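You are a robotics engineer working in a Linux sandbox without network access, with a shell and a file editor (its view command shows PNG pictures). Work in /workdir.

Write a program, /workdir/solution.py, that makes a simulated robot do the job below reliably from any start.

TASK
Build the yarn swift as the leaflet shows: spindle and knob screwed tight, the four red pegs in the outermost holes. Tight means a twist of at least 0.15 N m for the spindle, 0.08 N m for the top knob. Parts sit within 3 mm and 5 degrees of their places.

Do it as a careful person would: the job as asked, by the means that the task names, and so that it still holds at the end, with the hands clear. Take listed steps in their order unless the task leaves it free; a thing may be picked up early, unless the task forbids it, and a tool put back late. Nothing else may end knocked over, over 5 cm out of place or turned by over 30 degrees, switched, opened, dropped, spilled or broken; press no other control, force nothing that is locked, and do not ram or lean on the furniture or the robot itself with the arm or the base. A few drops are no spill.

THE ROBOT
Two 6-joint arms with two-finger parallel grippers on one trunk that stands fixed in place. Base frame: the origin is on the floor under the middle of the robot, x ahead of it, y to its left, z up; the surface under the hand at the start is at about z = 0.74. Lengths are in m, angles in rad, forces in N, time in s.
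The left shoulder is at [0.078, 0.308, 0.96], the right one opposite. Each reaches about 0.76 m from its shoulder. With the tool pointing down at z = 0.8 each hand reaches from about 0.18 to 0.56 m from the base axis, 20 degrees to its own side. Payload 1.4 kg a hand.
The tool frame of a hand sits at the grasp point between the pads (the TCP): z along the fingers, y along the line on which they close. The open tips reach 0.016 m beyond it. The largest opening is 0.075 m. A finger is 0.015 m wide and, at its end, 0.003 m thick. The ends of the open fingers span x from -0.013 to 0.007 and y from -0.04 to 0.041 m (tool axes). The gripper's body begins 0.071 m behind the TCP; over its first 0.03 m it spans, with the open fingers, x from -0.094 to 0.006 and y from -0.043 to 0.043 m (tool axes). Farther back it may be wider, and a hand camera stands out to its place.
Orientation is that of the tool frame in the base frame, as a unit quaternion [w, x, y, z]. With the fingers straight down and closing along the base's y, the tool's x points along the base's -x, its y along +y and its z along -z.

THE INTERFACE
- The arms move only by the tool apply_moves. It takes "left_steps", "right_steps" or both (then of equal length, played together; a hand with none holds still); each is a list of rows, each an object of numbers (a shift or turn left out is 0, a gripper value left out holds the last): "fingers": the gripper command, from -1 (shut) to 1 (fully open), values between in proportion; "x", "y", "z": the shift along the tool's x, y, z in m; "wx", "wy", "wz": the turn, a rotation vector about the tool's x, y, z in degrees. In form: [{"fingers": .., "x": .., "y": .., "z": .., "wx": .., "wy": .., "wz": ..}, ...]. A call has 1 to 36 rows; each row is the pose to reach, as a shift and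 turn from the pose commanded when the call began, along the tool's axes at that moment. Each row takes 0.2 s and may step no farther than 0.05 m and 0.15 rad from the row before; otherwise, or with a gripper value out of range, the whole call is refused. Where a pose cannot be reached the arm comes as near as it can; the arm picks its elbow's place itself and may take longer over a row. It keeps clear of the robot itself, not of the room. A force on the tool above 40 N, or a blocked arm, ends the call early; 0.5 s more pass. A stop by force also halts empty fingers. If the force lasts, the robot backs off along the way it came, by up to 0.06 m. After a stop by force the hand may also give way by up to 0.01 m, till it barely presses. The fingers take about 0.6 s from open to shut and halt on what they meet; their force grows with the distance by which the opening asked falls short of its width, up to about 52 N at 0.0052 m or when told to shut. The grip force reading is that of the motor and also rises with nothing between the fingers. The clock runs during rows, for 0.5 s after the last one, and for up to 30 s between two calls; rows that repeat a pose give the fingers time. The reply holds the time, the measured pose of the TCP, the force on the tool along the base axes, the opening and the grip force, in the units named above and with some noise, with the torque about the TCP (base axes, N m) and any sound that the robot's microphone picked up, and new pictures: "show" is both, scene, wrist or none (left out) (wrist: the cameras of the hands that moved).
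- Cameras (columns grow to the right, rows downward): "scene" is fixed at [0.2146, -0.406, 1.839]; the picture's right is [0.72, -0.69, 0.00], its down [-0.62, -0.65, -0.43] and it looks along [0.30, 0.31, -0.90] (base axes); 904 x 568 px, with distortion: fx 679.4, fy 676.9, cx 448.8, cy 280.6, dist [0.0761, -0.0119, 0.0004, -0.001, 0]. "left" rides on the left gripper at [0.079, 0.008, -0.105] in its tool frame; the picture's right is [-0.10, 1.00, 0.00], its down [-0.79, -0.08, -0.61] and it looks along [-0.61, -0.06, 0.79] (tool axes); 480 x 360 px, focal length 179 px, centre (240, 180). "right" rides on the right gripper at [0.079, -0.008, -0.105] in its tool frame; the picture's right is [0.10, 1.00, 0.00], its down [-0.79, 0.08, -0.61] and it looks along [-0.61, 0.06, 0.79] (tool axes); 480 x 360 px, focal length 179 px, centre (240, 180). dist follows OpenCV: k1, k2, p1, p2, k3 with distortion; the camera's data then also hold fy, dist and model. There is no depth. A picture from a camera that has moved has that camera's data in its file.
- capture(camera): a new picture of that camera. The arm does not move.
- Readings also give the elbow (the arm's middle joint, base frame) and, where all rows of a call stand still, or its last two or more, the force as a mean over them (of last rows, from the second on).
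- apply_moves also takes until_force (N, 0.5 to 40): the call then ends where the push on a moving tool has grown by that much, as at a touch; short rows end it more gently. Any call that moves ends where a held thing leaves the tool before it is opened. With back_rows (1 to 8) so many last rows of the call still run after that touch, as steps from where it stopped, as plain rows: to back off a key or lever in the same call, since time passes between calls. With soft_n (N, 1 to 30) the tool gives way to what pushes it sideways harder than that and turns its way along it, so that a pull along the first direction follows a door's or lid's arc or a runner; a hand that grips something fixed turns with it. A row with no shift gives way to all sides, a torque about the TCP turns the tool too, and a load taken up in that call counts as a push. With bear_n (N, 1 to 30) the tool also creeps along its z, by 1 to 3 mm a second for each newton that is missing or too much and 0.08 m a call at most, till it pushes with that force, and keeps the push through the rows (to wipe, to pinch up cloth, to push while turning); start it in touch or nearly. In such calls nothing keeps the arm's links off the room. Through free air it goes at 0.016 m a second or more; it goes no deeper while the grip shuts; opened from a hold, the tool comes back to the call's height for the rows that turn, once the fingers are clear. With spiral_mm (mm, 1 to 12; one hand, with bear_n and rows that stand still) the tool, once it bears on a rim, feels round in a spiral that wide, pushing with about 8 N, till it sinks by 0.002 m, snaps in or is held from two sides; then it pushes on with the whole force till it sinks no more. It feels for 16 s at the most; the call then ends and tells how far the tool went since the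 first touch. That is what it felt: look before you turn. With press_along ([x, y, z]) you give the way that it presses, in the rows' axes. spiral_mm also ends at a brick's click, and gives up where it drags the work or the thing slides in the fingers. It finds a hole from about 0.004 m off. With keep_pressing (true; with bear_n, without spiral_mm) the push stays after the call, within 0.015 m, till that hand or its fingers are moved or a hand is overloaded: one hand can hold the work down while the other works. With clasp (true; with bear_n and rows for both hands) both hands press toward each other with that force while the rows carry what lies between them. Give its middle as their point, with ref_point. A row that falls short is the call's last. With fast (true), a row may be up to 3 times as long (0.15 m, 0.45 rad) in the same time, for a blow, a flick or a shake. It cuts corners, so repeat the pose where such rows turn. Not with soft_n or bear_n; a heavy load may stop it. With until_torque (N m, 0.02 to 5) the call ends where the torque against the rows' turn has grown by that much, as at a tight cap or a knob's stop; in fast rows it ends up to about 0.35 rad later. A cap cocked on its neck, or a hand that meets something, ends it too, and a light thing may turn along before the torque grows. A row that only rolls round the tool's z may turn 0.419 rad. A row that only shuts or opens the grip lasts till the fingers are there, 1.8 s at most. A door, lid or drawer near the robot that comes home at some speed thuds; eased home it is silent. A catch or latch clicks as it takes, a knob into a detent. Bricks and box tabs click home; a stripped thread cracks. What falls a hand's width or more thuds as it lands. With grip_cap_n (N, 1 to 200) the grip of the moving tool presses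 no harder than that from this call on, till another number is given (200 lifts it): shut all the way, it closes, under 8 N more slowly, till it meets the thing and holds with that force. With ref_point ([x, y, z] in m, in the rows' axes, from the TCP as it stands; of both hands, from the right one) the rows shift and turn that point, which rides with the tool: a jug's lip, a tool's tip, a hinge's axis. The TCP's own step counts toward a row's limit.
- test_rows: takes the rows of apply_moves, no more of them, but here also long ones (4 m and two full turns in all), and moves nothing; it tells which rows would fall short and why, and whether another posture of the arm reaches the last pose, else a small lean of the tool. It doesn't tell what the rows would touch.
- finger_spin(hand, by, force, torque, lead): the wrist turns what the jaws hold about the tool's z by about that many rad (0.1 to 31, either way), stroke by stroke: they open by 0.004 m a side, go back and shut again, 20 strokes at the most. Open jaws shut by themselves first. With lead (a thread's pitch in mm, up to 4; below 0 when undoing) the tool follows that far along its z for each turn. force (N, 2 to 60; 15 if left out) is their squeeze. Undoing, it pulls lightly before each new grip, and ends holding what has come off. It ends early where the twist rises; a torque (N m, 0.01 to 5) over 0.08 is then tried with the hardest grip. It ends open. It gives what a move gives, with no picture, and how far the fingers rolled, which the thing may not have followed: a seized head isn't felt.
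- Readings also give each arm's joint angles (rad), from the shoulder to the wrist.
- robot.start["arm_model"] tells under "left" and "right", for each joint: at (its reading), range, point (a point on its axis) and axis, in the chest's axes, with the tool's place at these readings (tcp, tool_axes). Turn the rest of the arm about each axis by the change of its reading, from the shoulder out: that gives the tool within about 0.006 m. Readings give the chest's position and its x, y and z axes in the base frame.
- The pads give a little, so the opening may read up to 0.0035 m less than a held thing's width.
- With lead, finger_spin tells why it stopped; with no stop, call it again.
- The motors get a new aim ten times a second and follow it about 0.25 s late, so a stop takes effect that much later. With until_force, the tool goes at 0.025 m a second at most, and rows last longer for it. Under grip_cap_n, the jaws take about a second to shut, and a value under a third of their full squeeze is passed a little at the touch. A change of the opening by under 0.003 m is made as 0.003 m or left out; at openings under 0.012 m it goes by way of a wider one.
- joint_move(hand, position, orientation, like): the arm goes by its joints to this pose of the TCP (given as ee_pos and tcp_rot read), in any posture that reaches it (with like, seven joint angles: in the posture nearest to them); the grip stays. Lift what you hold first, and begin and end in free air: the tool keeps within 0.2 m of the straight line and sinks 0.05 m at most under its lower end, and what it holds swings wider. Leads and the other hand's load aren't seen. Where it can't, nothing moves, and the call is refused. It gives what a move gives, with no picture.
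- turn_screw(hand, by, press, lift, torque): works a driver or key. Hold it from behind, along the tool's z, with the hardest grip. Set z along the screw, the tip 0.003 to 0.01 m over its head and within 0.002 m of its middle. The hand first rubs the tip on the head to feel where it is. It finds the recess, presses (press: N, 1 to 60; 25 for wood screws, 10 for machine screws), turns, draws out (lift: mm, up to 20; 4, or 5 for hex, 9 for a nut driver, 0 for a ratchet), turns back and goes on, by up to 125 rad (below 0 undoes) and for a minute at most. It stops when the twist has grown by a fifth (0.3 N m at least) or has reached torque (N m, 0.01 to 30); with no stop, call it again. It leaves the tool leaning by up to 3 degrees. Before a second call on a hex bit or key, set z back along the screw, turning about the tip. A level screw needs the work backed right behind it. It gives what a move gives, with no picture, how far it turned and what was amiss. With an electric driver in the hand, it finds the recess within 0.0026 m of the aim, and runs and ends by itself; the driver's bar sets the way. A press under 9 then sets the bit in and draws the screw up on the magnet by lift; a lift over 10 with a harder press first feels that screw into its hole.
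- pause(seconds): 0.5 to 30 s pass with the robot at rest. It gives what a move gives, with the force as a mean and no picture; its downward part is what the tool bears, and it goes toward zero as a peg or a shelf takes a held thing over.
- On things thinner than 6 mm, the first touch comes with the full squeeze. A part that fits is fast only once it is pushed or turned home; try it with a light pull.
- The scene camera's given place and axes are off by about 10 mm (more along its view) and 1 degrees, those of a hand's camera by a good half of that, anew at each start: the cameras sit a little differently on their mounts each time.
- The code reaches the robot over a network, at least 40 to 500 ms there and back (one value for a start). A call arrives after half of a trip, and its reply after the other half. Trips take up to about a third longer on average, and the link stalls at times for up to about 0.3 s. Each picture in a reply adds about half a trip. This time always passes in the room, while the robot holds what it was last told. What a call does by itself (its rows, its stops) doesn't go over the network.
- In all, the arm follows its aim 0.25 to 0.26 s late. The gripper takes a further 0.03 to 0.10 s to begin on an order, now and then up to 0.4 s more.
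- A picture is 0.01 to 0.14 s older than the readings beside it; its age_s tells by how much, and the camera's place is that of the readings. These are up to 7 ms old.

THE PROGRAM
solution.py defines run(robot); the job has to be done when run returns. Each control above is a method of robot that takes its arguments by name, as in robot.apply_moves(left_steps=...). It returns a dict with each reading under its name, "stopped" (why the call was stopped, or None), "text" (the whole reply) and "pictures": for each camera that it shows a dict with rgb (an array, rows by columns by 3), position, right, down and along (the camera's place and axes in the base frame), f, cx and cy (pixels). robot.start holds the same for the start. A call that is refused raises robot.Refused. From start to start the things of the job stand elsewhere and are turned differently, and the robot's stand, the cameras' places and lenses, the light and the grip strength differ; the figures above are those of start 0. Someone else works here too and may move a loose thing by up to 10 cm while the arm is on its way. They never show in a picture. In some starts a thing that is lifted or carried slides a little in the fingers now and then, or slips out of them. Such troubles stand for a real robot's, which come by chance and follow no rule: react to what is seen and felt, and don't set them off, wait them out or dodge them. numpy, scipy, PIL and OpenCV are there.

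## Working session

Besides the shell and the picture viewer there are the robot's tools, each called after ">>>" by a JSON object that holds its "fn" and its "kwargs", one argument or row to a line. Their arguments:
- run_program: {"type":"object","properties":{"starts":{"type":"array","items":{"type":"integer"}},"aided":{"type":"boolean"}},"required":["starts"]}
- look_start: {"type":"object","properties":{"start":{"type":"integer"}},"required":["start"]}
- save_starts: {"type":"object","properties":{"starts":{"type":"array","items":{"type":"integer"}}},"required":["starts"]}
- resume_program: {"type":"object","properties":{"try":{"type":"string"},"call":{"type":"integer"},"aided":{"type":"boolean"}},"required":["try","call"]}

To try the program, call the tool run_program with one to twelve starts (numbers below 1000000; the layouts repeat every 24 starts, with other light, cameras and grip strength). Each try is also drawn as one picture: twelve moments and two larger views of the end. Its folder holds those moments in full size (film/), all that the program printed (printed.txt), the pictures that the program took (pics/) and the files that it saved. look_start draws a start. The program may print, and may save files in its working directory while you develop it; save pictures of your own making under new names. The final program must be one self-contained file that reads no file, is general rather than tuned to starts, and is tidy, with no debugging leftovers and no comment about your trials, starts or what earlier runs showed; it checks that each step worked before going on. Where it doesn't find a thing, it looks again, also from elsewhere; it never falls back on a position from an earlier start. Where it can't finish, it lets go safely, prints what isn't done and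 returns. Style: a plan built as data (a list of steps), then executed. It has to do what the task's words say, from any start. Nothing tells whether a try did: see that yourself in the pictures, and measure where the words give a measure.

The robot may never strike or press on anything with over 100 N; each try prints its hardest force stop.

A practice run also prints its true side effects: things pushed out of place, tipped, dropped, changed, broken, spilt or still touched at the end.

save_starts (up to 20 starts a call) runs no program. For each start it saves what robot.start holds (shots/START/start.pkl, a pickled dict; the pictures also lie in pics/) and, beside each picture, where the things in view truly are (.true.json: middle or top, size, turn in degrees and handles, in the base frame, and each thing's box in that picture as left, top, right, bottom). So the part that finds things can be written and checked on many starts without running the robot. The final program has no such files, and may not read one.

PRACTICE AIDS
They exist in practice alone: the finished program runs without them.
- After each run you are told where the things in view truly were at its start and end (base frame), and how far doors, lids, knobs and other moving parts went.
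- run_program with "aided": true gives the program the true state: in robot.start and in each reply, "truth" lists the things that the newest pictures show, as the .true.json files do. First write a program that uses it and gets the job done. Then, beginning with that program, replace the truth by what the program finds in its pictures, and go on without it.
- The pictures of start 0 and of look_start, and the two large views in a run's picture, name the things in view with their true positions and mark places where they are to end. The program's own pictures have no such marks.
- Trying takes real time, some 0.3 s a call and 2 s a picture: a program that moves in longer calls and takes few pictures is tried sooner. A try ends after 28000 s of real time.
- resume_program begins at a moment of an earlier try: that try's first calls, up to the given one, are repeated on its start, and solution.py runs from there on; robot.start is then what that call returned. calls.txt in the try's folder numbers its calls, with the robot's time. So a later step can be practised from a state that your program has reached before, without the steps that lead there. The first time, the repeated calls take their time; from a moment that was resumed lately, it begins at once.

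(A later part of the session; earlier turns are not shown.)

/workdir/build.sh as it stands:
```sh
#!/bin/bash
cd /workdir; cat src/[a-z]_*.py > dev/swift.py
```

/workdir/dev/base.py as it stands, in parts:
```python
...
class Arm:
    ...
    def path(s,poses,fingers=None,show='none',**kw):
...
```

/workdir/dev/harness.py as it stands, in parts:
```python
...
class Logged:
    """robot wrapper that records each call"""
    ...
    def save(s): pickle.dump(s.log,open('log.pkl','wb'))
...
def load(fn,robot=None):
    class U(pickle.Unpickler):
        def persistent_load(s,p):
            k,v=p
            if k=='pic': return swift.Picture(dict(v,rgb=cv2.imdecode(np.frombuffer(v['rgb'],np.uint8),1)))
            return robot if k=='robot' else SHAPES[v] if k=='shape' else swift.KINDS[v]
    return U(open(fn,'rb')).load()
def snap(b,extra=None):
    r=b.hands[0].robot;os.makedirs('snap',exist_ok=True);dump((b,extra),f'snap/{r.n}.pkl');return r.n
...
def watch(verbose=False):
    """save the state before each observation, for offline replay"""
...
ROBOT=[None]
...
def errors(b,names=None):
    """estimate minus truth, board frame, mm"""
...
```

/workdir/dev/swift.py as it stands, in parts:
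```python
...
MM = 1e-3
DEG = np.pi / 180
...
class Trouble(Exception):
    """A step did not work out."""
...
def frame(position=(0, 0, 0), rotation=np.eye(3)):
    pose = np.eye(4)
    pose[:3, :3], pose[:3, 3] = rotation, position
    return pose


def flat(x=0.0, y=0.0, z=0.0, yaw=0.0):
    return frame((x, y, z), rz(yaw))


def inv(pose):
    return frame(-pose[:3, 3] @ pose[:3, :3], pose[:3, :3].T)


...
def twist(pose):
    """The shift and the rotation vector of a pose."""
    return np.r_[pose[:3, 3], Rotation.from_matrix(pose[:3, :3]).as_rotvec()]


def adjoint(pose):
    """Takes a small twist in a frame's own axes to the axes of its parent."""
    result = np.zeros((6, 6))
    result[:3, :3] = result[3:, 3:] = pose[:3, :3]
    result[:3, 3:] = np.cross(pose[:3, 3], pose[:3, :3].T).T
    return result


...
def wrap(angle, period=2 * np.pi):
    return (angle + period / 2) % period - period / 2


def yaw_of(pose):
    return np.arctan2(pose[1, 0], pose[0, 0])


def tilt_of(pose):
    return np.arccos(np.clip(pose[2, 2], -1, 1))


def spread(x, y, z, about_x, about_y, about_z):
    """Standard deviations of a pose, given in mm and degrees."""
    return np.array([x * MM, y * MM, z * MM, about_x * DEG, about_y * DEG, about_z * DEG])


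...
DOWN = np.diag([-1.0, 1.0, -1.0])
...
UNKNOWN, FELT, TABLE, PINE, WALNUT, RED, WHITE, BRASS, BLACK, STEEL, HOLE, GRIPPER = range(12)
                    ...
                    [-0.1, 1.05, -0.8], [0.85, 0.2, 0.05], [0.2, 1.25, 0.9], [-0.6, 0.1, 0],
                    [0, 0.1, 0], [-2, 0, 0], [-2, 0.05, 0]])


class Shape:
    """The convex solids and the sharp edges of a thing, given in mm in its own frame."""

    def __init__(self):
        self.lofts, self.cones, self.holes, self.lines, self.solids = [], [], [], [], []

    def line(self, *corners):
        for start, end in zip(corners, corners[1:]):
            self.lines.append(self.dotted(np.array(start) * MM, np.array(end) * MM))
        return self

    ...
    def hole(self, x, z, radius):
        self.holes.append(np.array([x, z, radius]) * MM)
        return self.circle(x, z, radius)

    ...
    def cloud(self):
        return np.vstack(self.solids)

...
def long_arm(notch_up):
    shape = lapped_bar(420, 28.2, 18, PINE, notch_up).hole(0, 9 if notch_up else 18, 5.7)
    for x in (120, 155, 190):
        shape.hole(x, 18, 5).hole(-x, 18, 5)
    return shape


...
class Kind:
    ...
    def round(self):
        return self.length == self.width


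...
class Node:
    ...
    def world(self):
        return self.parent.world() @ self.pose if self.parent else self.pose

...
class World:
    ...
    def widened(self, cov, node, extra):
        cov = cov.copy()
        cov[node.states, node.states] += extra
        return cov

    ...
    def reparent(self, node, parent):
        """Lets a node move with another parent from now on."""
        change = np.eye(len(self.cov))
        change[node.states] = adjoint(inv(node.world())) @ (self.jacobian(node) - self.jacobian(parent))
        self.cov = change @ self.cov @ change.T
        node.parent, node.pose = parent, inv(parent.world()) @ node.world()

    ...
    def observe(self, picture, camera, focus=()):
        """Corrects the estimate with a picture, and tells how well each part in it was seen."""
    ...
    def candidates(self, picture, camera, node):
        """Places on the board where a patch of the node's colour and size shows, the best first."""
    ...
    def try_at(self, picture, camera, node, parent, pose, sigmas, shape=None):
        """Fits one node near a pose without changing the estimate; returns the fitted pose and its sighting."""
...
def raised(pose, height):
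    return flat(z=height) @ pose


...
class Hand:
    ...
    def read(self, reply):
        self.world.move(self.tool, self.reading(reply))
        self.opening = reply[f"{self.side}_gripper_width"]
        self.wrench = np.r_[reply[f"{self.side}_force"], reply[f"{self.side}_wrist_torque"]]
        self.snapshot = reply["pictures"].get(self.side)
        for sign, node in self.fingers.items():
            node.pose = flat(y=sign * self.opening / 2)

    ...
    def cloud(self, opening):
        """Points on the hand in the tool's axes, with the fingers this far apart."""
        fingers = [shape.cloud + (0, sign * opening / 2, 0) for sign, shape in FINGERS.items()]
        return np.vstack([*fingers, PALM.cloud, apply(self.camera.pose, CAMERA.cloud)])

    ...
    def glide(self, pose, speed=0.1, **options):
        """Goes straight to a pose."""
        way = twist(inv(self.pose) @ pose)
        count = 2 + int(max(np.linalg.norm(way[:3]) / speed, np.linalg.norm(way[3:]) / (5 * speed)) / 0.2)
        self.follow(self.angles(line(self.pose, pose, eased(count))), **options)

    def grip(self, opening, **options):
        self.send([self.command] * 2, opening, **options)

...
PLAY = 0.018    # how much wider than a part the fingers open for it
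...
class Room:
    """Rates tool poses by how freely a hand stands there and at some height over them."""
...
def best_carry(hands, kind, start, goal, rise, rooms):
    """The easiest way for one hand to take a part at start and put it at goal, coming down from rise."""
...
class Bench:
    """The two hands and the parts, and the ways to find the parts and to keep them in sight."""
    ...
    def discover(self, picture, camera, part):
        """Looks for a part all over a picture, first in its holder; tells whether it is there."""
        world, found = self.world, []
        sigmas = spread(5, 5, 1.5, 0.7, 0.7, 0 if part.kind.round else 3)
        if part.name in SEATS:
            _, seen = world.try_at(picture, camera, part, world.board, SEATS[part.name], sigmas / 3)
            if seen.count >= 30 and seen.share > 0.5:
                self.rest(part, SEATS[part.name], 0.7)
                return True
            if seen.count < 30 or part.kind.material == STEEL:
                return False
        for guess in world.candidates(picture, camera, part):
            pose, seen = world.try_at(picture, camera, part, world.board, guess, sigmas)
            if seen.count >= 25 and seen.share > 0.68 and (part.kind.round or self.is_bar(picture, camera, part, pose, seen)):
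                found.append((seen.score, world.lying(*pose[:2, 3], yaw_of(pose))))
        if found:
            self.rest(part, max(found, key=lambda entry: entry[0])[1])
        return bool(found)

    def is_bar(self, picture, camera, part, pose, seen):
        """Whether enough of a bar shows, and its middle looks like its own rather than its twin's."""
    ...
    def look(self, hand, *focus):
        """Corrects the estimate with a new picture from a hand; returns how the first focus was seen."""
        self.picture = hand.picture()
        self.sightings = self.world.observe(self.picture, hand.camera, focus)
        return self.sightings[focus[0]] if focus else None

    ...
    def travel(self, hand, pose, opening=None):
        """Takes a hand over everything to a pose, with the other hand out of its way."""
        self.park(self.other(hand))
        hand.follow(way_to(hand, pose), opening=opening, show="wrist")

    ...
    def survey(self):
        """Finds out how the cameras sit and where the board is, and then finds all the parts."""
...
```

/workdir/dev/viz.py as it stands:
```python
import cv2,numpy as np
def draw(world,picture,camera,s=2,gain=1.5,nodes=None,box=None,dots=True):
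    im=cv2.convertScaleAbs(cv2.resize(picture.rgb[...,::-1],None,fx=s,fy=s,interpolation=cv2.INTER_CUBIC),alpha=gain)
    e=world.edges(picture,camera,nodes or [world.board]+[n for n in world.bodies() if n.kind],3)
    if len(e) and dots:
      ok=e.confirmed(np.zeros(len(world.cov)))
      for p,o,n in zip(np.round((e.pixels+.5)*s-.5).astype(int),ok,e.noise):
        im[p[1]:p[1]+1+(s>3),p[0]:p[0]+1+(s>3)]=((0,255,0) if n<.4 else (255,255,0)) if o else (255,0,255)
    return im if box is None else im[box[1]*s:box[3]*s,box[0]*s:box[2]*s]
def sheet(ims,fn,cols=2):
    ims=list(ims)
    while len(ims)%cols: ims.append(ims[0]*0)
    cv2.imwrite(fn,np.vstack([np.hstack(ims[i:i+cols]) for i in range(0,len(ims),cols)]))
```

>>> {"fn": "run_program", "kwargs": {
  "starts": [8,5,21,14],
  "aided": true
}}

```text
start 8: the program ran to its end; ended at 62 s after 15 calls; force stops 0; side effects: none; picture: runs/011_start8/film.png
truly, at the start (base frame, m): studded foot middle [0.485, 0.0, 0.763], turned -90.0 degrees; cross foot middle [0.475, -0.335, 0.758], turned 0.0 degrees; wooden collar middle [0.555, -0.152, 0.768], turned -46.0 degrees; bearing ring middle [0.55, -0.265, 0.752], turned -90.0 degrees; lower arm middle [0.278, 0.0, 0.757], turned -90.0 degrees; upper arm middle [0.338, 0.0, 0.757], turned -90.0 degrees; brass washer middle [0.305, -0.27, 0.758], turned -90.0 degrees; skein peg middle [0.56, 0.325, 0.796], turned -90.0 degrees; skein peg middle [0.49, 0.325, 0.796], turned -90.0 degrees; skein peg middle [0.56, 0.27, 0.796], turned -90.0 degrees; skein peg middle [0.49, 0.27, 0.796], turned -90.0 degrees; spindle middle [0.56, 0.19, 0.788], turned -90.0 degrees; top knob middle [0.45, -0.255, 0.757], turned -90.0 degrees; tea towel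 middle [0.402, 0.501, 0.76], its own corners [[0.445, 0.488, 0.741], [0.481, 0.608, 0.742], [0.404, 0.588, 0.742], [0.287, 0.444, 0.741]], 24% lying open; work board middle [0.43, 0.0, 0.752], turned -90.0 degrees; swift leaflet middle [0.737, -0.325, 0.873], turned -90.0 degrees
truly, at the end (base frame, m): studded foot middle [0.485, 0.0, 0.763], turned -90.0 degrees; cross foot middle [0.475, -0.335, 0.758], turned 0.0 degrees; wooden collar middle [0.555, -0.152, 0.768], turned -46.0 degrees; bearing ring middle [0.55, -0.265, 0.752], turned -90.0 degrees; lower arm middle [0.278, 0.0, 0.757], turned -90.0 degrees; upper arm middle [0.338, 0.0, 0.757], turned -90.0 degrees; brass washer middle [0.305, -0.27, 0.758], turned -90.0 degrees; skein peg middle [0.56, 0.325, 0.796], turned -90.0 degrees; skein peg middle [0.49, 0.325, 0.796], turned -90.0 degrees; skein peg middle [0.56, 0.27, 0.796], turned -90.0 degrees; skein peg middle [0.49, 0.27, 0.796], turned -90.0 degrees; spindle middle [0.56, 0.19, 0.788], turned -90.0 degrees; top knob middle [0.45, -0.255, 0.757], turned -90.0 degrees; tea towel middle [0.402, 0.501, 0.76], its own corners [[0.445, 0.488, 0.741], [0.481, 0.608, 0.742], [0.404, 0.588, 0.742], [0.287, 0.444, 0.741]], 24% lying open; work board middle [0.43, 0.0, 0.752], turned -90.0 degrees; swift leaflet middle [0.737, -0.325, 0.873], turned -90.0 degrees
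snap 15
15 studd [0, 0, 0] cross [-1, -1, 0] lower [-1, 0, 0] upper [-1, -35, 0] colla [0, 0, 0] ring [0, -1, 0] washe [-1, 0, 0] knob [-1, -1, 1] spind [0, 0, 0] peg 1 [0, 0, 0] peg 2 [0, 1, 0] peg 3 [1, 0, 0] peg 4 [0, 0, 0]

start 5: the program ran to its end; ended at 60 s after 15 calls; force stops 0; side effects: none; picture: runs/011_start5/film.png
truly, at the start (base frame, m): studded foot middle [0.537, 0.06, 0.763], turned -91.0 degrees; cross foot middle [0.519, -0.275, 0.758], turned -1.0 degrees; wooden collar middle [0.473, -0.052, 0.768], turned -4.0 degrees; bearing ring middle [0.51, -0.366, 0.744], turned -124.0 degrees; lower arm middle [0.33, 0.065, 0.757], turned -91.0 degrees; upper arm middle [0.39, 0.064, 0.757], turned -91.0 degrees; brass washer middle [0.35, -0.206, 0.758], turned -91.0 degrees; skein peg middle [0.62, 0.383, 0.796], turned -91.0 degrees; skein peg middle [0.551, 0.385, 0.796], turned -91.0 degrees; skein peg middle [0.619, 0.328, 0.796], turned -91.0 degrees; skein peg middle [0.549, 0.33, 0.796], turned -91.0 degrees; spindle middle [0.617, 0.248, 0.788], turned -91.0 degrees; top knob middle [0.496, -0.194, 0.757], turned -91.0 degrees; tea towel middle [0.452, 0.551, 0.76], its own corners [[0.495, 0.538, 0.741], [0.531, 0.658, 0.742], [0.454, 0.638, 0.742], [0.337, 0.494, 0.741]], 24% lying open; work board middle [0.482, 0.061, 0.752], turned -91.0 degrees
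truly, at the end (base frame, m): studded foot middle [0.537, 0.06, 0.763], turned -91.0 degrees; cross foot middle [0.519, -0.275, 0.758], turned -1.0 degrees; wooden collar middle [0.473, -0.052, 0.768], turned -4.0 degrees; bearing ring middle [0.51, -0.366, 0.744], turned -124.0 degrees; lower arm middle [0.33, 0.065, 0.757], turned -91.0 degrees; upper arm middle [0.39, 0.064, 0.757], turned -91.0 degrees; brass washer middle [0.35, -0.206, 0.758], turned -91.0 degrees; skein peg middle [0.62, 0.383, 0.796], turned -91.0 degrees; skein peg middle [0.551, 0.385, 0.796], turned -91.0 degrees; skein peg middle [0.619, 0.328, 0.796], turned -91.0 degrees; skein peg middle [0.549, 0.33, 0.796], turned -91.0 degrees; spindle middle [0.617, 0.248, 0.788], turned -91.0 degrees; top knob middle [0.496, -0.194, 0.757], turned -91.0 degrees; tea towel middle [0.452, 0.551, 0.76], its own corners [[0.495, 0.538, 0.741], [0.531, 0.658, 0.742], [0.454, 0.638, 0.742], [0.337, 0.494, 0.741]], 24% lying open; work board middle [0.482, 0.061, 0.752], turned -91.0 degrees; swift leaflet middle [0.797, -0.234, 0.873], turned -91.0 degrees
snap 15
15 studd [0, 0, 0] cross [2, 0, 0] lower [0, -1, 0] upper [0, -1, 0] colla [1, 1, 0] ring [2, -1, 0] washe [2, 0, 0] knob [1, 0, 1] spind [-2, 1, 0] peg 1 [-1, 0, 0] peg 2 [-2, 0, 0] peg 3 [-2, 1, 0] peg 4 [-1, 1, 0]

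start 21: the program ran to its end; ended at 44 s after 11 calls; force stops 0; side effects: none; picture: runs/011_start21/film.png
truly, at the start (base frame, m): studded foot middle [0.537, 0.166, 0.763], turned -92.0 degrees; cross foot middle [0.517, -0.169, 0.758], turned -2.0 degrees; wooden collar middle [0.621, 0.019, 0.768], turned -23.0 degrees; bearing ring middle [0.419, -0.268, 0.744], turned 15.0 degrees; lower arm middle [0.33, 0.172, 0.757], turned -92.0 degrees; upper arm middle [0.39, 0.17, 0.757], turned -92.0 degrees; brass washer middle [0.349, -0.098, 0.758], turned -92.0 degrees; skein peg middle [0.622, 0.488, 0.796], turned -92.0 degrees; skein peg middle [0.552, 0.491, 0.796], turned -92.0 degrees; skein peg middle [0.62, 0.434, 0.796], turned -92.0 degrees; skein peg middle [0.55, 0.436, 0.796], turned -92.0 degrees; spindle middle [0.618, 0.354, 0.788], turned -92.0 degrees; top knob middle [0.494, -0.088, 0.757], turned -92.0 degrees; tea towel middle [0.452, 0.651, 0.76], its own corners [[0.495, 0.638, 0.741], [0.531, 0.758, 0.742], [0.454, 0.738, 0.742], [0.337, 0.594, 0.741]], 24% lying open
truly, at the end (base frame, m): studded foot middle [0.537, 0.166, 0.763], turned -92.0 degrees; cross foot middle [0.517, -0.169, 0.758], turned -2.0 degrees; wooden collar middle [0.621, 0.019, 0.768], turned -23.0 degrees; bearing ring middle [0.419, -0.268, 0.744], turned 15.0 degrees; lower arm middle [0.33, 0.172, 0.757], turned -92.0 degrees; upper arm middle [0.39, 0.17, 0.757], turned -92.0 degrees; brass washer middle [0.349, -0.098, 0.758], turned -92.0 degrees; skein peg middle [0.622, 0.488, 0.796], turned -92.0 degrees; skein peg middle [0.552, 0.491, 0.796], turned -92.0 degrees; skein peg middle [0.62, 0.434, 0.796], turned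 -92.0 degrees; skein peg middle [0.55, 0.436, 0.796], turned -92.0 degrees; spindle middle [0.618, 0.354, 0.788], turned -92.0 degrees; work board middle [0.482, 0.168, 0.752], turned -92.0 degrees
snap 11
11 studd [0, 0, 0] cross [-3, 0, 0] lower [-1, 1, 0] upper [0, 1, 0] colla [0, 0, 0] ring [-3, 0, 0] washe [-3, 1, 1] knob [-2, 0, 1] spind [1, -1, 0] peg 1 [2, 0, 0] peg 2 [2, 0, 0] peg 3 [2, 0, 0] peg 4 [2, 1, 0]

start 14: the program ran to its end; ended at 26 s after 7 calls; force stops 0; side effects: none; picture: runs/011_start14/film.png
truly, at the start (base frame, m): studded foot middle [0.435, 0.16, 0.763], turned -90.0 degrees; cross foot middle [0.424, -0.175, 0.758], turned 0.0 degrees; wooden collar middle [0.501, -0.017, 0.768], turned 33.0 degrees; bearing ring middle [0.347, -0.257, 0.744], turned 179.0 degrees; lower arm middle [0.228, 0.161, 0.757], turned -90.0 degrees; upper arm middle [0.288, 0.161, 0.757], turned -90.0 degrees; brass washer middle [0.254, -0.109, 0.758], turned -90.0 degrees; skein peg middle [0.512, 0.485, 0.796], turned -90.0 degrees; skein peg middle [0.442, 0.485, 0.796], turned -90.0 degrees; skein peg middle [0.511, 0.43, 0.796], turned -90.0 degrees; skein peg middle [0.441, 0.43, 0.796], turned -90.0 degrees; spindle middle [0.511, 0.35, 0.788], turned -90.0 degrees; top knob middle [0.399, -0.095, 0.757], turned -90.0 degrees; work board middle [0.38, 0.16, 0.752], turned -90.0 degrees; swift leaflet middle [0.688, -0.136, 0.873], turned -88.0 degrees
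truly, at the end (base frame, m): studded foot middle [0.435, 0.16, 0.763], turned -90.0 degrees; cross foot middle [0.424, -0.175, 0.758], turned 0.0 degrees; wooden collar middle [0.501, -0.017, 0.768], turned 33.0 degrees; bearing ring middle [0.347, -0.257, 0.744], turned 179.0 degrees; lower arm middle [0.228, 0.161, 0.757], turned -90.0 degrees; upper arm middle [0.288, 0.161, 0.757], turned -90.0 degrees; brass washer middle [0.254, -0.109, 0.758], turned -90.0 degrees; skein peg middle [0.512, 0.485, 0.796], turned -90.0 degrees; skein peg middle [0.442, 0.485, 0.796], turned -90.0 degrees; skein peg middle [0.511, 0.43, 0.796], turned -90.0 degrees; skein peg middle [0.441, 0.43, 0.796], turned -90.0 degrees; spindle middle [0.511, 0.35, 0.788], turned -90.0 degrees; top knob middle [0.399, -0.095, 0.757], turned -90.0 degrees; work board middle [0.38, 0.16, 0.752], turned -90.0 degrees; swift leaflet middle [0.688, -0.136, 0.873], turned -88.0 degrees
snap 7
7 studd [0, 0, 0] cross [0, 0, 0] lower [0, -1, 0] upper [0, -1, 0] colla [0, 0, 0] ring [0, -1, 0] washe [1, -1, 0] knob [0, -1, 1] spind [-1, 0, 0] peg 1 [0, 0, 0] peg 2 [-1, 1, 0] peg 3 [0, 0, 0] peg 4 [-1, 1, 0]
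```

```bash
cd /workdir && python3 - <<'E'
p='src/f_bench.py';s=open(p).read()
s=s.replace('''            pose, seen = world.try_at(picture, camera, part, world.board, guess, sigmas)
            if seen.count >= 25''','''            pose, seen = world.try_at(picture, camera, part, world.board, guess, sigmas)
            if seen.share > 0.6 and part.kind.material == PINE:
                shifted = [world.try_at(picture, camera, part, world.board, pose @ flat(x * HOLE_PITCH), sigmas) for x in (-1, 1)]
                pose, seen = max([(pose, seen), *shifted], key=lambda fit: fit[1].share)
            if seen.count >= 25''')
open(p,'w').write(s)
p='src/b_shapes.py';s=open(p).read()
s=s.replace('''    for x in (120, 155, 190):
        shape.hole(x, 18, 5).hole(-x, 18, 5)''','''    for x in (OUTER_HOLE - HOLE_PITCH * np.arange(3)) / MM:
        shape.hole(x, 18, 5).hole(-x, 18, 5)''').replace('''

class Shape:''','''OUTER_HOLE, HOLE_PITCH = 0.19, 0.035


class Shape:''').replace("\nOUTER_HOLE, HOLE","\nOUTER_HOLE, HOLE").replace("0.05, 0]])OUTER","0.05, 0]])\nOUTER")
open(p,'w').write(s)
E
./build.sh; grep -n -B3 -A3 "^OUTER_HOLE" dev/swift.py; cat > tmp/t7.py <<'E'
import sys,glob; sys.path.insert(0,'/workdir/dev')
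from harness import *
from swift import *
run=glob.glob(f'runs/{sys.argv[1]}*')[0]
for f in sorted(glob.glob(run+'/obs/*.pkl')):
    W,pic,cam,focus=load(f);W.observe(pic,cam,focus);print('--',f[-8:])
    b=Bench.__new__(Bench);b.world=W
    for p in W.nodes:
        if p.kind and not p.known and p.name in sys.argv[2:]:
            for g in W.candidates(pic,cam,p):
              for x in (-.035,0,.035):
                pose,seen=W.try_at(pic,cam,p,W.board,g@flat(x),spread(5,5,1.5,.7,.7,3))
                if seen.share>.55:print(p.name,(pose[:3,3]*1e3).round(),round(yaw_of(pose)/DEG),seen.count,round(seen.share,2),round(seen.score),b.is_bar(pic,cam,p,pose,seen))
E
python3 tmp/t7.py 011_start8 "upper arm"
```

```text
162-COLOURS = np.array([[0, 0, 0], [0, 0, 0], [0.2, 0.13, 0.45], [0.45, 0.65, 0.18], [-0.1, 0.7, -0.05],
163-                    [-0.1, 1.05, -0.8], [0.85, 0.2, 0.05], [0.2, 1.25, 0.9], [-0.6, 0.1, 0],
164-                    [0, 0.1, 0], [-2, 0, 0], [-2, 0.05, 0]])
165:OUTER_HOLE, HOLE_PITCH = 0.19, 0.035
166-
167-
168-class Shape:
-- 0003.pkl
upper arm [-93. -71.  -0.] 90 196 0.65 58 False
upper arm [-93. -36.  -0.] 90 176 0.77 94 True
upper arm [-93.  -2.   0.] 90 167 0.95 151 False
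-- 0006.pkl
-- 0008.pkl
-- 0009.pkl
-- 0011.pkl
-- 0012.pkl
-- 0014.pkl
-- 0015.pkl
```

```bash
cd /workdir && cat > src/g_skills.py <<'E'

# ---------------------------------------------------------------------------------------------
# Handling
# ---------------------------------------------------------------------------------------------

IN_GRIP = np.diag(spread(4, 0, 5, 0, 8, 0) ** 2)    # how a part may slide between the fingers, in the tool's axes


class Lost(Trouble):
    """A part is not where it was thought to be."""


def turned_like(goal, part):
    """The goal, turned about its z as near to the part's present heading as its shape allows."""
    turn = yaw_of(inv(goal) @ part.world())
    return goal @ flat(yaw=turn if part.kind.round else turn - wrap(turn, np.pi))


class Workshop(Bench):
    """Takes parts, fits them and lets them go."""

    def sight(self, hand, part, *others):
        """Looks at a part, which has to be about where it is expected."""
        seen = self.look(hand, *others, part) and self.sightings[part]
        if seen.count >= 12 and seen.share < 0.45:
            raise Lost(f"the {part.name} is not where it was")

    def take(self, hand, part, pose):
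        kind, hold = part.kind, inv(part.world()) @ pose
        top = part.shape.cloud[:, 2].max() - kind.tips * MM
        self.travel(hand, raised(pose, top + 0.05), kind.girth * MM + PLAY)
        for height in (top + 0.008, 0):
            self.sight(hand, part)
            hand.glide(raised(part.world() @ hold, height), 0.06, show="wrist")
        for _ in range(3):
            self.sight(hand, part)
            miss = (hand.pose - part.world() @ hold)[:3, 3]
            if np.hypot(*miss[:2]) < 1.5 * MM and abs(miss[2]) < MM:
                break
            hand.glide(part.world() @ hold, show="wrist")
        hand.grip(0)
        self.clasp(hand, part)

    def clasp(self, hand, part):
        """Notes that the fingers have shut on a part, which centres it between them."""
        if not -4 < hand.opening / MM - part.kind.girth < 2.5:
            raise Trouble(f"the fingers did not close on the {part.name}")
        world, hand.held = self.world, part
        world.reparent(part, hand.tool)
        axes = adjoint(inv(frame(rotation=part.pose[:3, :3])))
        part.stray = axes @ IN_GRIP @ axes.T
        world.cov = world.widened(world.cov, part, axes @ np.diag(spread(0.7, 2, 0.5, 0.5, 0.5, 1) ** 2) @ axes.T)

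    def lift(self, hand, height):
        hand.glide(raised(hand.pose, height), 0.06, show="wrist")
        self.sight(hand, hand.held)
E
./build.sh; cat > solution.py <<'E'
import sys; sys.path.insert(0,'/workdir/dev')
from swift import *
from harness import *
def mm(v): return (np.array(v)*1e3).round(1)
def run(robot):
    robot=ROBOT[0]=Logged(robot);watch(False);b=Workshop(robot);W=b.world
    try:
        b.survey();print('snap',snap(b),errors(b));watch(True)
        part=b.parts['cross foot'];base=b.parts['studded foot'];seat=flat(yaw=np.pi/2)
        t=time.time();c=best_carry(b.hands,part.kind,part.world(),base.world()@seat,.04,[Room(W,[part])]*2);h=c.hand
        print(time.time()-t,c.strain,h.side,mm(c.take[:3,3]),mm(c.put[:3,3]),tilt_of(c.take@frame(rotation=DOWN))/DEG)
        b.take(h,part,c.take);print('open',h.opening,twist(part.pose))
        b.lift(h,.03);print('snap',snap(b,c),h.wrench)
        b.travel(h,raised(c.put,.045));b.sight(h,part,base)
        goal=lambda z:raised(turned_like(base.world()@seat,part),z*MM)
        for z in (26,25,25,15,5,-3):
            h.glide(goal(z)@inv(part.pose),.05,show='wrist');e0=mm(twist(inv(goal(0))@part.world()));b.sight(h,part,base);print(z,e0,mm(twist(inv(goal(0))@part.world())),h.wrench[:3]);snap(b)
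    except Trouble as e: print(e)
    finally: robot.save();print(robot.n,errors(b))
E
```

```text
(no output)
```

>>> {"fn": "run_program", "kwargs": {
  "starts": [8],
  "aided": true
}}

```text
start 8: the program ran to its end; ended at 79 s after 23 calls; force stops 0; side effects: none; picture: runs/012_start8/film.png
truly, at the start (base frame, m): studded foot middle [0.485, 0.0, 0.763], turned -90.0 degrees; cross foot middle [0.475, -0.335, 0.758], turned 0.0 degrees; wooden collar middle [0.555, -0.152, 0.768], turned -46.0 degrees; bearing ring middle [0.55, -0.265, 0.752], turned -90.0 degrees; lower arm middle [0.278, 0.0, 0.757], turned -90.0 degrees; upper arm middle [0.338, 0.0, 0.757], turned -90.0 degrees; brass washer middle [0.305, -0.27, 0.758], turned -90.0 degrees; skein peg middle [0.56, 0.325, 0.796], turned -90.0 degrees; skein peg middle [0.49, 0.325, 0.796], turned -90.0 degrees; skein peg middle [0.56, 0.27, 0.796], turned -90.0 degrees; skein peg middle [0.49, 0.27, 0.796], turned -90.0 degrees; spindle middle [0.56, 0.19, 0.788], turned -90.0 degrees; top knob middle [0.45, -0.255, 0.757], turned -90.0 degrees; tea towel middle [0.402, 0.501, 0.76], its own corners [[0.445, 0.488, 0.741], [0.481, 0.608, 0.742], [0.404, 0.588, 0.742], [0.287, 0.444, 0.741]], 24% lying open; work board middle [0.43, 0.0, 0.752], turned -90.0 degrees; swift leaflet middle [0.737, -0.325, 0.873], turned -90.0 degrees
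truly, at the end (base frame, m): studded foot middle [0.485, 0.0, 0.763], turned -90.0 degrees; cross foot middle [0.504, -0.286, 0.758], turned 8.0 degrees; wooden collar middle [0.555, -0.152, 0.768], turned -46.0 degrees; bearing ring middle [0.55, -0.218, 0.752], turned -95.0 degrees; lower arm middle [0.278, 0.0, 0.757], turned -90.0 degrees; upper arm middle [0.338, 0.0, 0.757], turned -90.0 degrees; brass washer middle [0.305, -0.27, 0.758], turned -90.0 degrees; skein peg middle [0.56, 0.325, 0.796], turned -90.0 degrees; skein peg middle [0.49, 0.325, 0.796], turned -90.0 degrees; skein peg middle [0.56, 0.27, 0.796], turned -90.0 degrees; skein peg middle [0.49, 0.27, 0.796], turned -90.0 degrees; spindle middle [0.56, 0.19, 0.788], turned -90.0 degrees; top knob middle [0.45, -0.254, 0.757], turned -90.0 degrees; swift leaflet middle [0.737, -0.325, 0.873], turned -90.0 degrees; tea towel middle [0.402, 0.501, 0.76], its own corners [[0.445, 0.488, 0.741], [0.481, 0.608, 0.742], [0.404, 0.588, 0.742], [0.287, 0.444, 0.741]], 24% lying open; work board middle [0.43, 0.0, 0.752], turned -90.0 degrees
snap 15 studd [0, 0, 0] cross [0, 0, 0] lower [-1, 0, 0] upper [-1, 0, 0] colla [0, 0, 0] ring [-1, -1, 0] washe [-1, 0, 0] knob [-1, -1, 1] spind [0, 0, 0] peg 1 [0, 0, 0] peg 2 [1, 1, 0] peg 3 [1, 0, 0] peg 4 [0, 0, 0]
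0.018799781799316406 1.0593676794860036 right [  80.4 -335.6   20. ] [90.2  0.  20. ] 15.00342528098863
   look[16] all 0.90 tool [-2.1  3.7 -4.6  0.4 -3.2 -3.1] cross foot 135 1.00
   look[17] all 0.88 tool [-1.   1.4 -2.9 -0.7 -2.  -2.5] cross foot 157 0.86
   look[18] all 0.85 tool [-0.4 -0.2 -1.8 -0.  -2.3  0.8] cross foot 168 0.81
   look[19] all 0.87 tool [-0.2 -0.9 -0.5  0.5  0.9  2.1] cross foot 169 0.85
open 0.0394 [ 0.04  0.    0.01  3.11  0.   -0.4 ]
   look[21] all 0.87 tool [ 0.5  1.3  1.1 -0.7  2.4 -0.4] cross foot 147 0.83
snap 21 [-0.4   0.3  -3.2  -0.04 -0.12  0.05]
   [22] apply_moves stopped in row 11 (right hand): the held thing left the tool; the commanded pose is now the measured one []
the right arm was stopped: stopped in row 11 (right hand): the held thing left the tool; the commanded pose is now the measured one
23 studd [0, 0, 0] cross [13, 63, 61] lower [-1, 1, 0] upper [0, 1, 0] colla [0, 0, 0] ring [0, -47, 0] washe [-1, 0, 0] knob [-1, -1, 1] spind [0, 0, 0] peg 1 [0, 0, 0] peg 2 [1, 1, 0] peg 3 [1, 0, 0] peg 4 [0, 1, 0]
```

View /workdir/runs/012_start8/film.png

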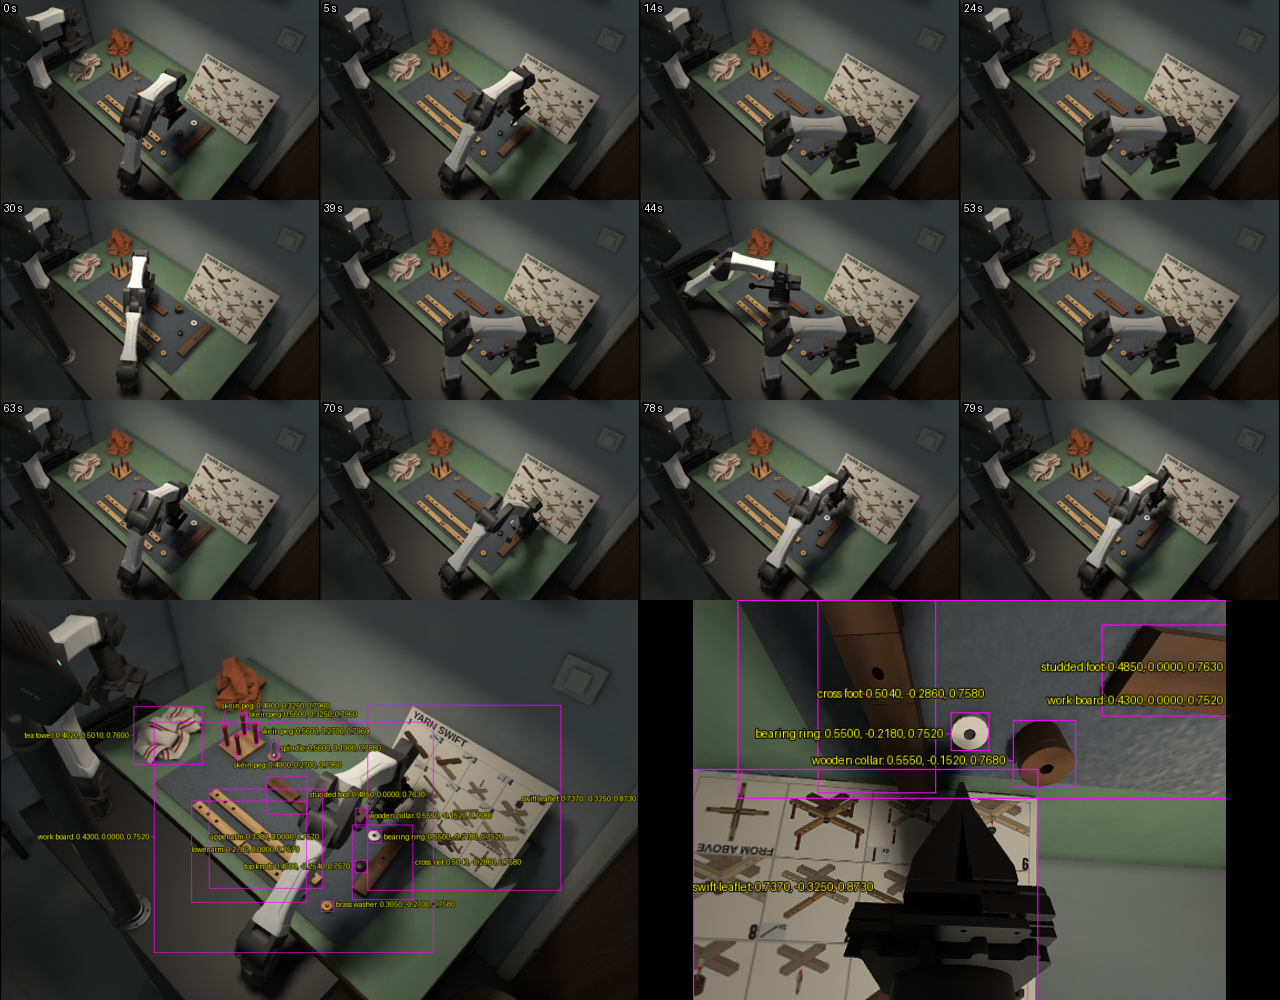

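```bash
cd /workdir && python3 dev/show.py 012 17 19 21 -s 1 && python3 - <<'E'
import pickle
L=pickle.load(open('/workdir/runs/012_start8/log.pkl','rb'))
for n,name,kw,r in L[-4:]:
    print(n,name,len(kw.get('right_steps',[])),r['text'])
E
```

```text
17 {'board': (51, 0.84), 'cross foot': (157, 0.85), 'collar': (178, 0.96), 'ring': (85, 0.87), 'knob': (104, 0.84)}
19 {'board': (43, 0.84), 'cross foot': (169, 0.85), 'collar': (194, 0.95), 'ring': (63, 0.83), 'knob': (114, 0.81)}
21 {'board': (47, 0.96), 'cross foot': (147, 0.83), 'collar': (179, 0.97), 'ring': (102, 0.85), 'knob': (103, 0.79)}
20 apply_moves 2 time: 73.0
left_ee_pos: [0.2594, 0.4602, 0.9703]
left_tcp_rot: [0.048, -0.295, 0.954, 0.017]
left_force: [0.9, 1.3, 1.0]
left_mean force: [1.95, 0.92, 0.51]
left_wrist_torque: [0.01, 0.05, 0.01]
left_gripper_width: 0.0749
left_gripper_force: 0.1
left_joint angles: [-0.667, 0.012, 0.0, 1.84, 1.189, 1.567, -0.068]
left_elbow: [0.078, 0.314, 1.2241]
right_ee_pos: [0.514, -0.3388, 0.7731]
right_tcp_rot: [0.187, 0.024, 0.982, 0.012]
right_force: [-3.4, 0.5, 0.7]
right_mean force: [-2.79, 0.15, 0.85]
right_wrist_torque: [-0.03, 0.06, 0.04]
right_gripper_width: 0.0394
right_gripper_force: 50.3
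right_joint angles: [-0.099, 0.747, 0.0, 1.655, 0.365, 1.52, -0.042]
right_elbow: [0.2591, -0.3198, 1.154]
right joints allow a turn about the tool's z of: [2.094, -2.094]
chest position: [0.0001, -0.0002, 0.9599]
chest axes: [[1.0, 0.0, 0.0], [0.0, 1.0, 0.0], [0.0, 0.0, 1.0]]
21 apply_moves 5 time: 74.8
left_ee_pos: [0.2594, 0.4602, 0.9703]
left_tcp_rot: [0.048, -0.295, 0.954, 0.017]
left_force: [2.4, 0.9, 0.9]
left_wrist_torque: [0.03, 0.06, -0.01]
left_gripper_width: 0.0749
left_gripper_force: 0.1
left_joint angles: [-0.667, 0.012, 0.0, 1.84, 1.189, 1.567, -0.068]
left_elbow: [0.078, 0.314, 1.2241]
right_ee_pos: [0.5122, -0.3395, 0.7974]
right_tcp_rot: [0.182, 0.025, 0.983, 0.012]
right_force: [-0.4, 0.3, -3.2]
right_wrist_torque: [-0.04, -0.12, 0.05]
right_gripper_width: 0.0394
right_gripper_force: 49.9
right_joint angles: [-0.101, 0.702, 0.0, 1.625, 0.454, 1.52, -0.042]
right_elbow: [0.2489, -0.3189, 1.1619]
right joints allow a turn about the tool's z of: [2.094, -2.094]
chest position: [0.0001, -0.0002, 0.9599]
chest axes: [[1.0, 0.0, 0.0], [0.0, 1.0, 0.0], [0.0, 0.0, 1.0]]
22 apply_moves 25 time: 78.3
left_ee_pos: [0.2593, 0.4601, 0.9701]
left_tcp_rot: [0.047, -0.295, 0.954, 0.017]
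left_force: [-0.1, 0.1, -0.5]
left_wrist_torque: [0.01, 0.0, 0.0]
left_gripper_width: 0.0749
left_gripper_force: 0.0
left_joint angles: [-0.667, 0.012, 0.0, 1.84, 1.189, 1.569, -0.068]
left_elbow: [0.078, 0.314, 1.2241]
right_ee_pos: [0.5601, -0.2206, 0.8387]
right_tcp_rot: [0.176, 0.025, 0.984, 0.027]
right_force: [1.5, 0.2, 0.9]
right_wrist_torque: [-0.01, 0.0, -0.01]
right_gripper_width: 0.0
right_gripper_force: 38.6
right_joint angles: [0.143, 0.841, 0.0, 1.199, 0.744, 1.578, 0.194]
right_elbow: [0.274, -0.269, 1.136]
right joints allow a turn about the tool's z of: [1.92, -2.269]
chest position: [0.0001, -0.0002, 0.9599]
chest axes: [[1.0, 0.0, 0.0], [0.0, 1.0, 0.0], [0.0, 0.0, 1.0]]
stopped in row 11 (right hand): the held thing left the tool; the commanded pose is now the measured one
23 joint_move 0 time: 79.3
left_ee_pos: [0.2593, 0.4601, 0.9701]
left_tcp_rot: [0.048, -0.295, 0.954, 0.018]
left_force: [1.0, -0.6, -0.9]
left_wrist_torque: [-0.01, 0.05, 0.02]
left_gripper_width: 0.0749
left_gripper_force: 0.1
left_joint angles: [-0.667, 0.012, 0.0, 1.84, 1.189, 1.569, -0.068]
left_elbow: [0.078, 0.314, 1.2241]
right_ee_pos: [0.56, -0.2206, 0.8386]
right_tcp_rot: [0.176, 0.025, 0.984, 0.026]
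right_force: [-2.4, -0.3, 0.8]
right_wrist_torque: [0.01, 0.0, 0.0]
right_gripper_width: 0.0
right_gripper_force: 38.8
right_joint angles: [0.143, 0.841, 0.0, 1.199, 0.744, 1.578, 0.194]
right_elbow: [0.274, -0.269, 1.136]
chest position: [0.0001, -0.0002, 0.9599]
chest axes: [[1.0, 0.0, 0.0], [0.0, 1.0, 0.0], [0.0, 0.0, 1.0]]
```

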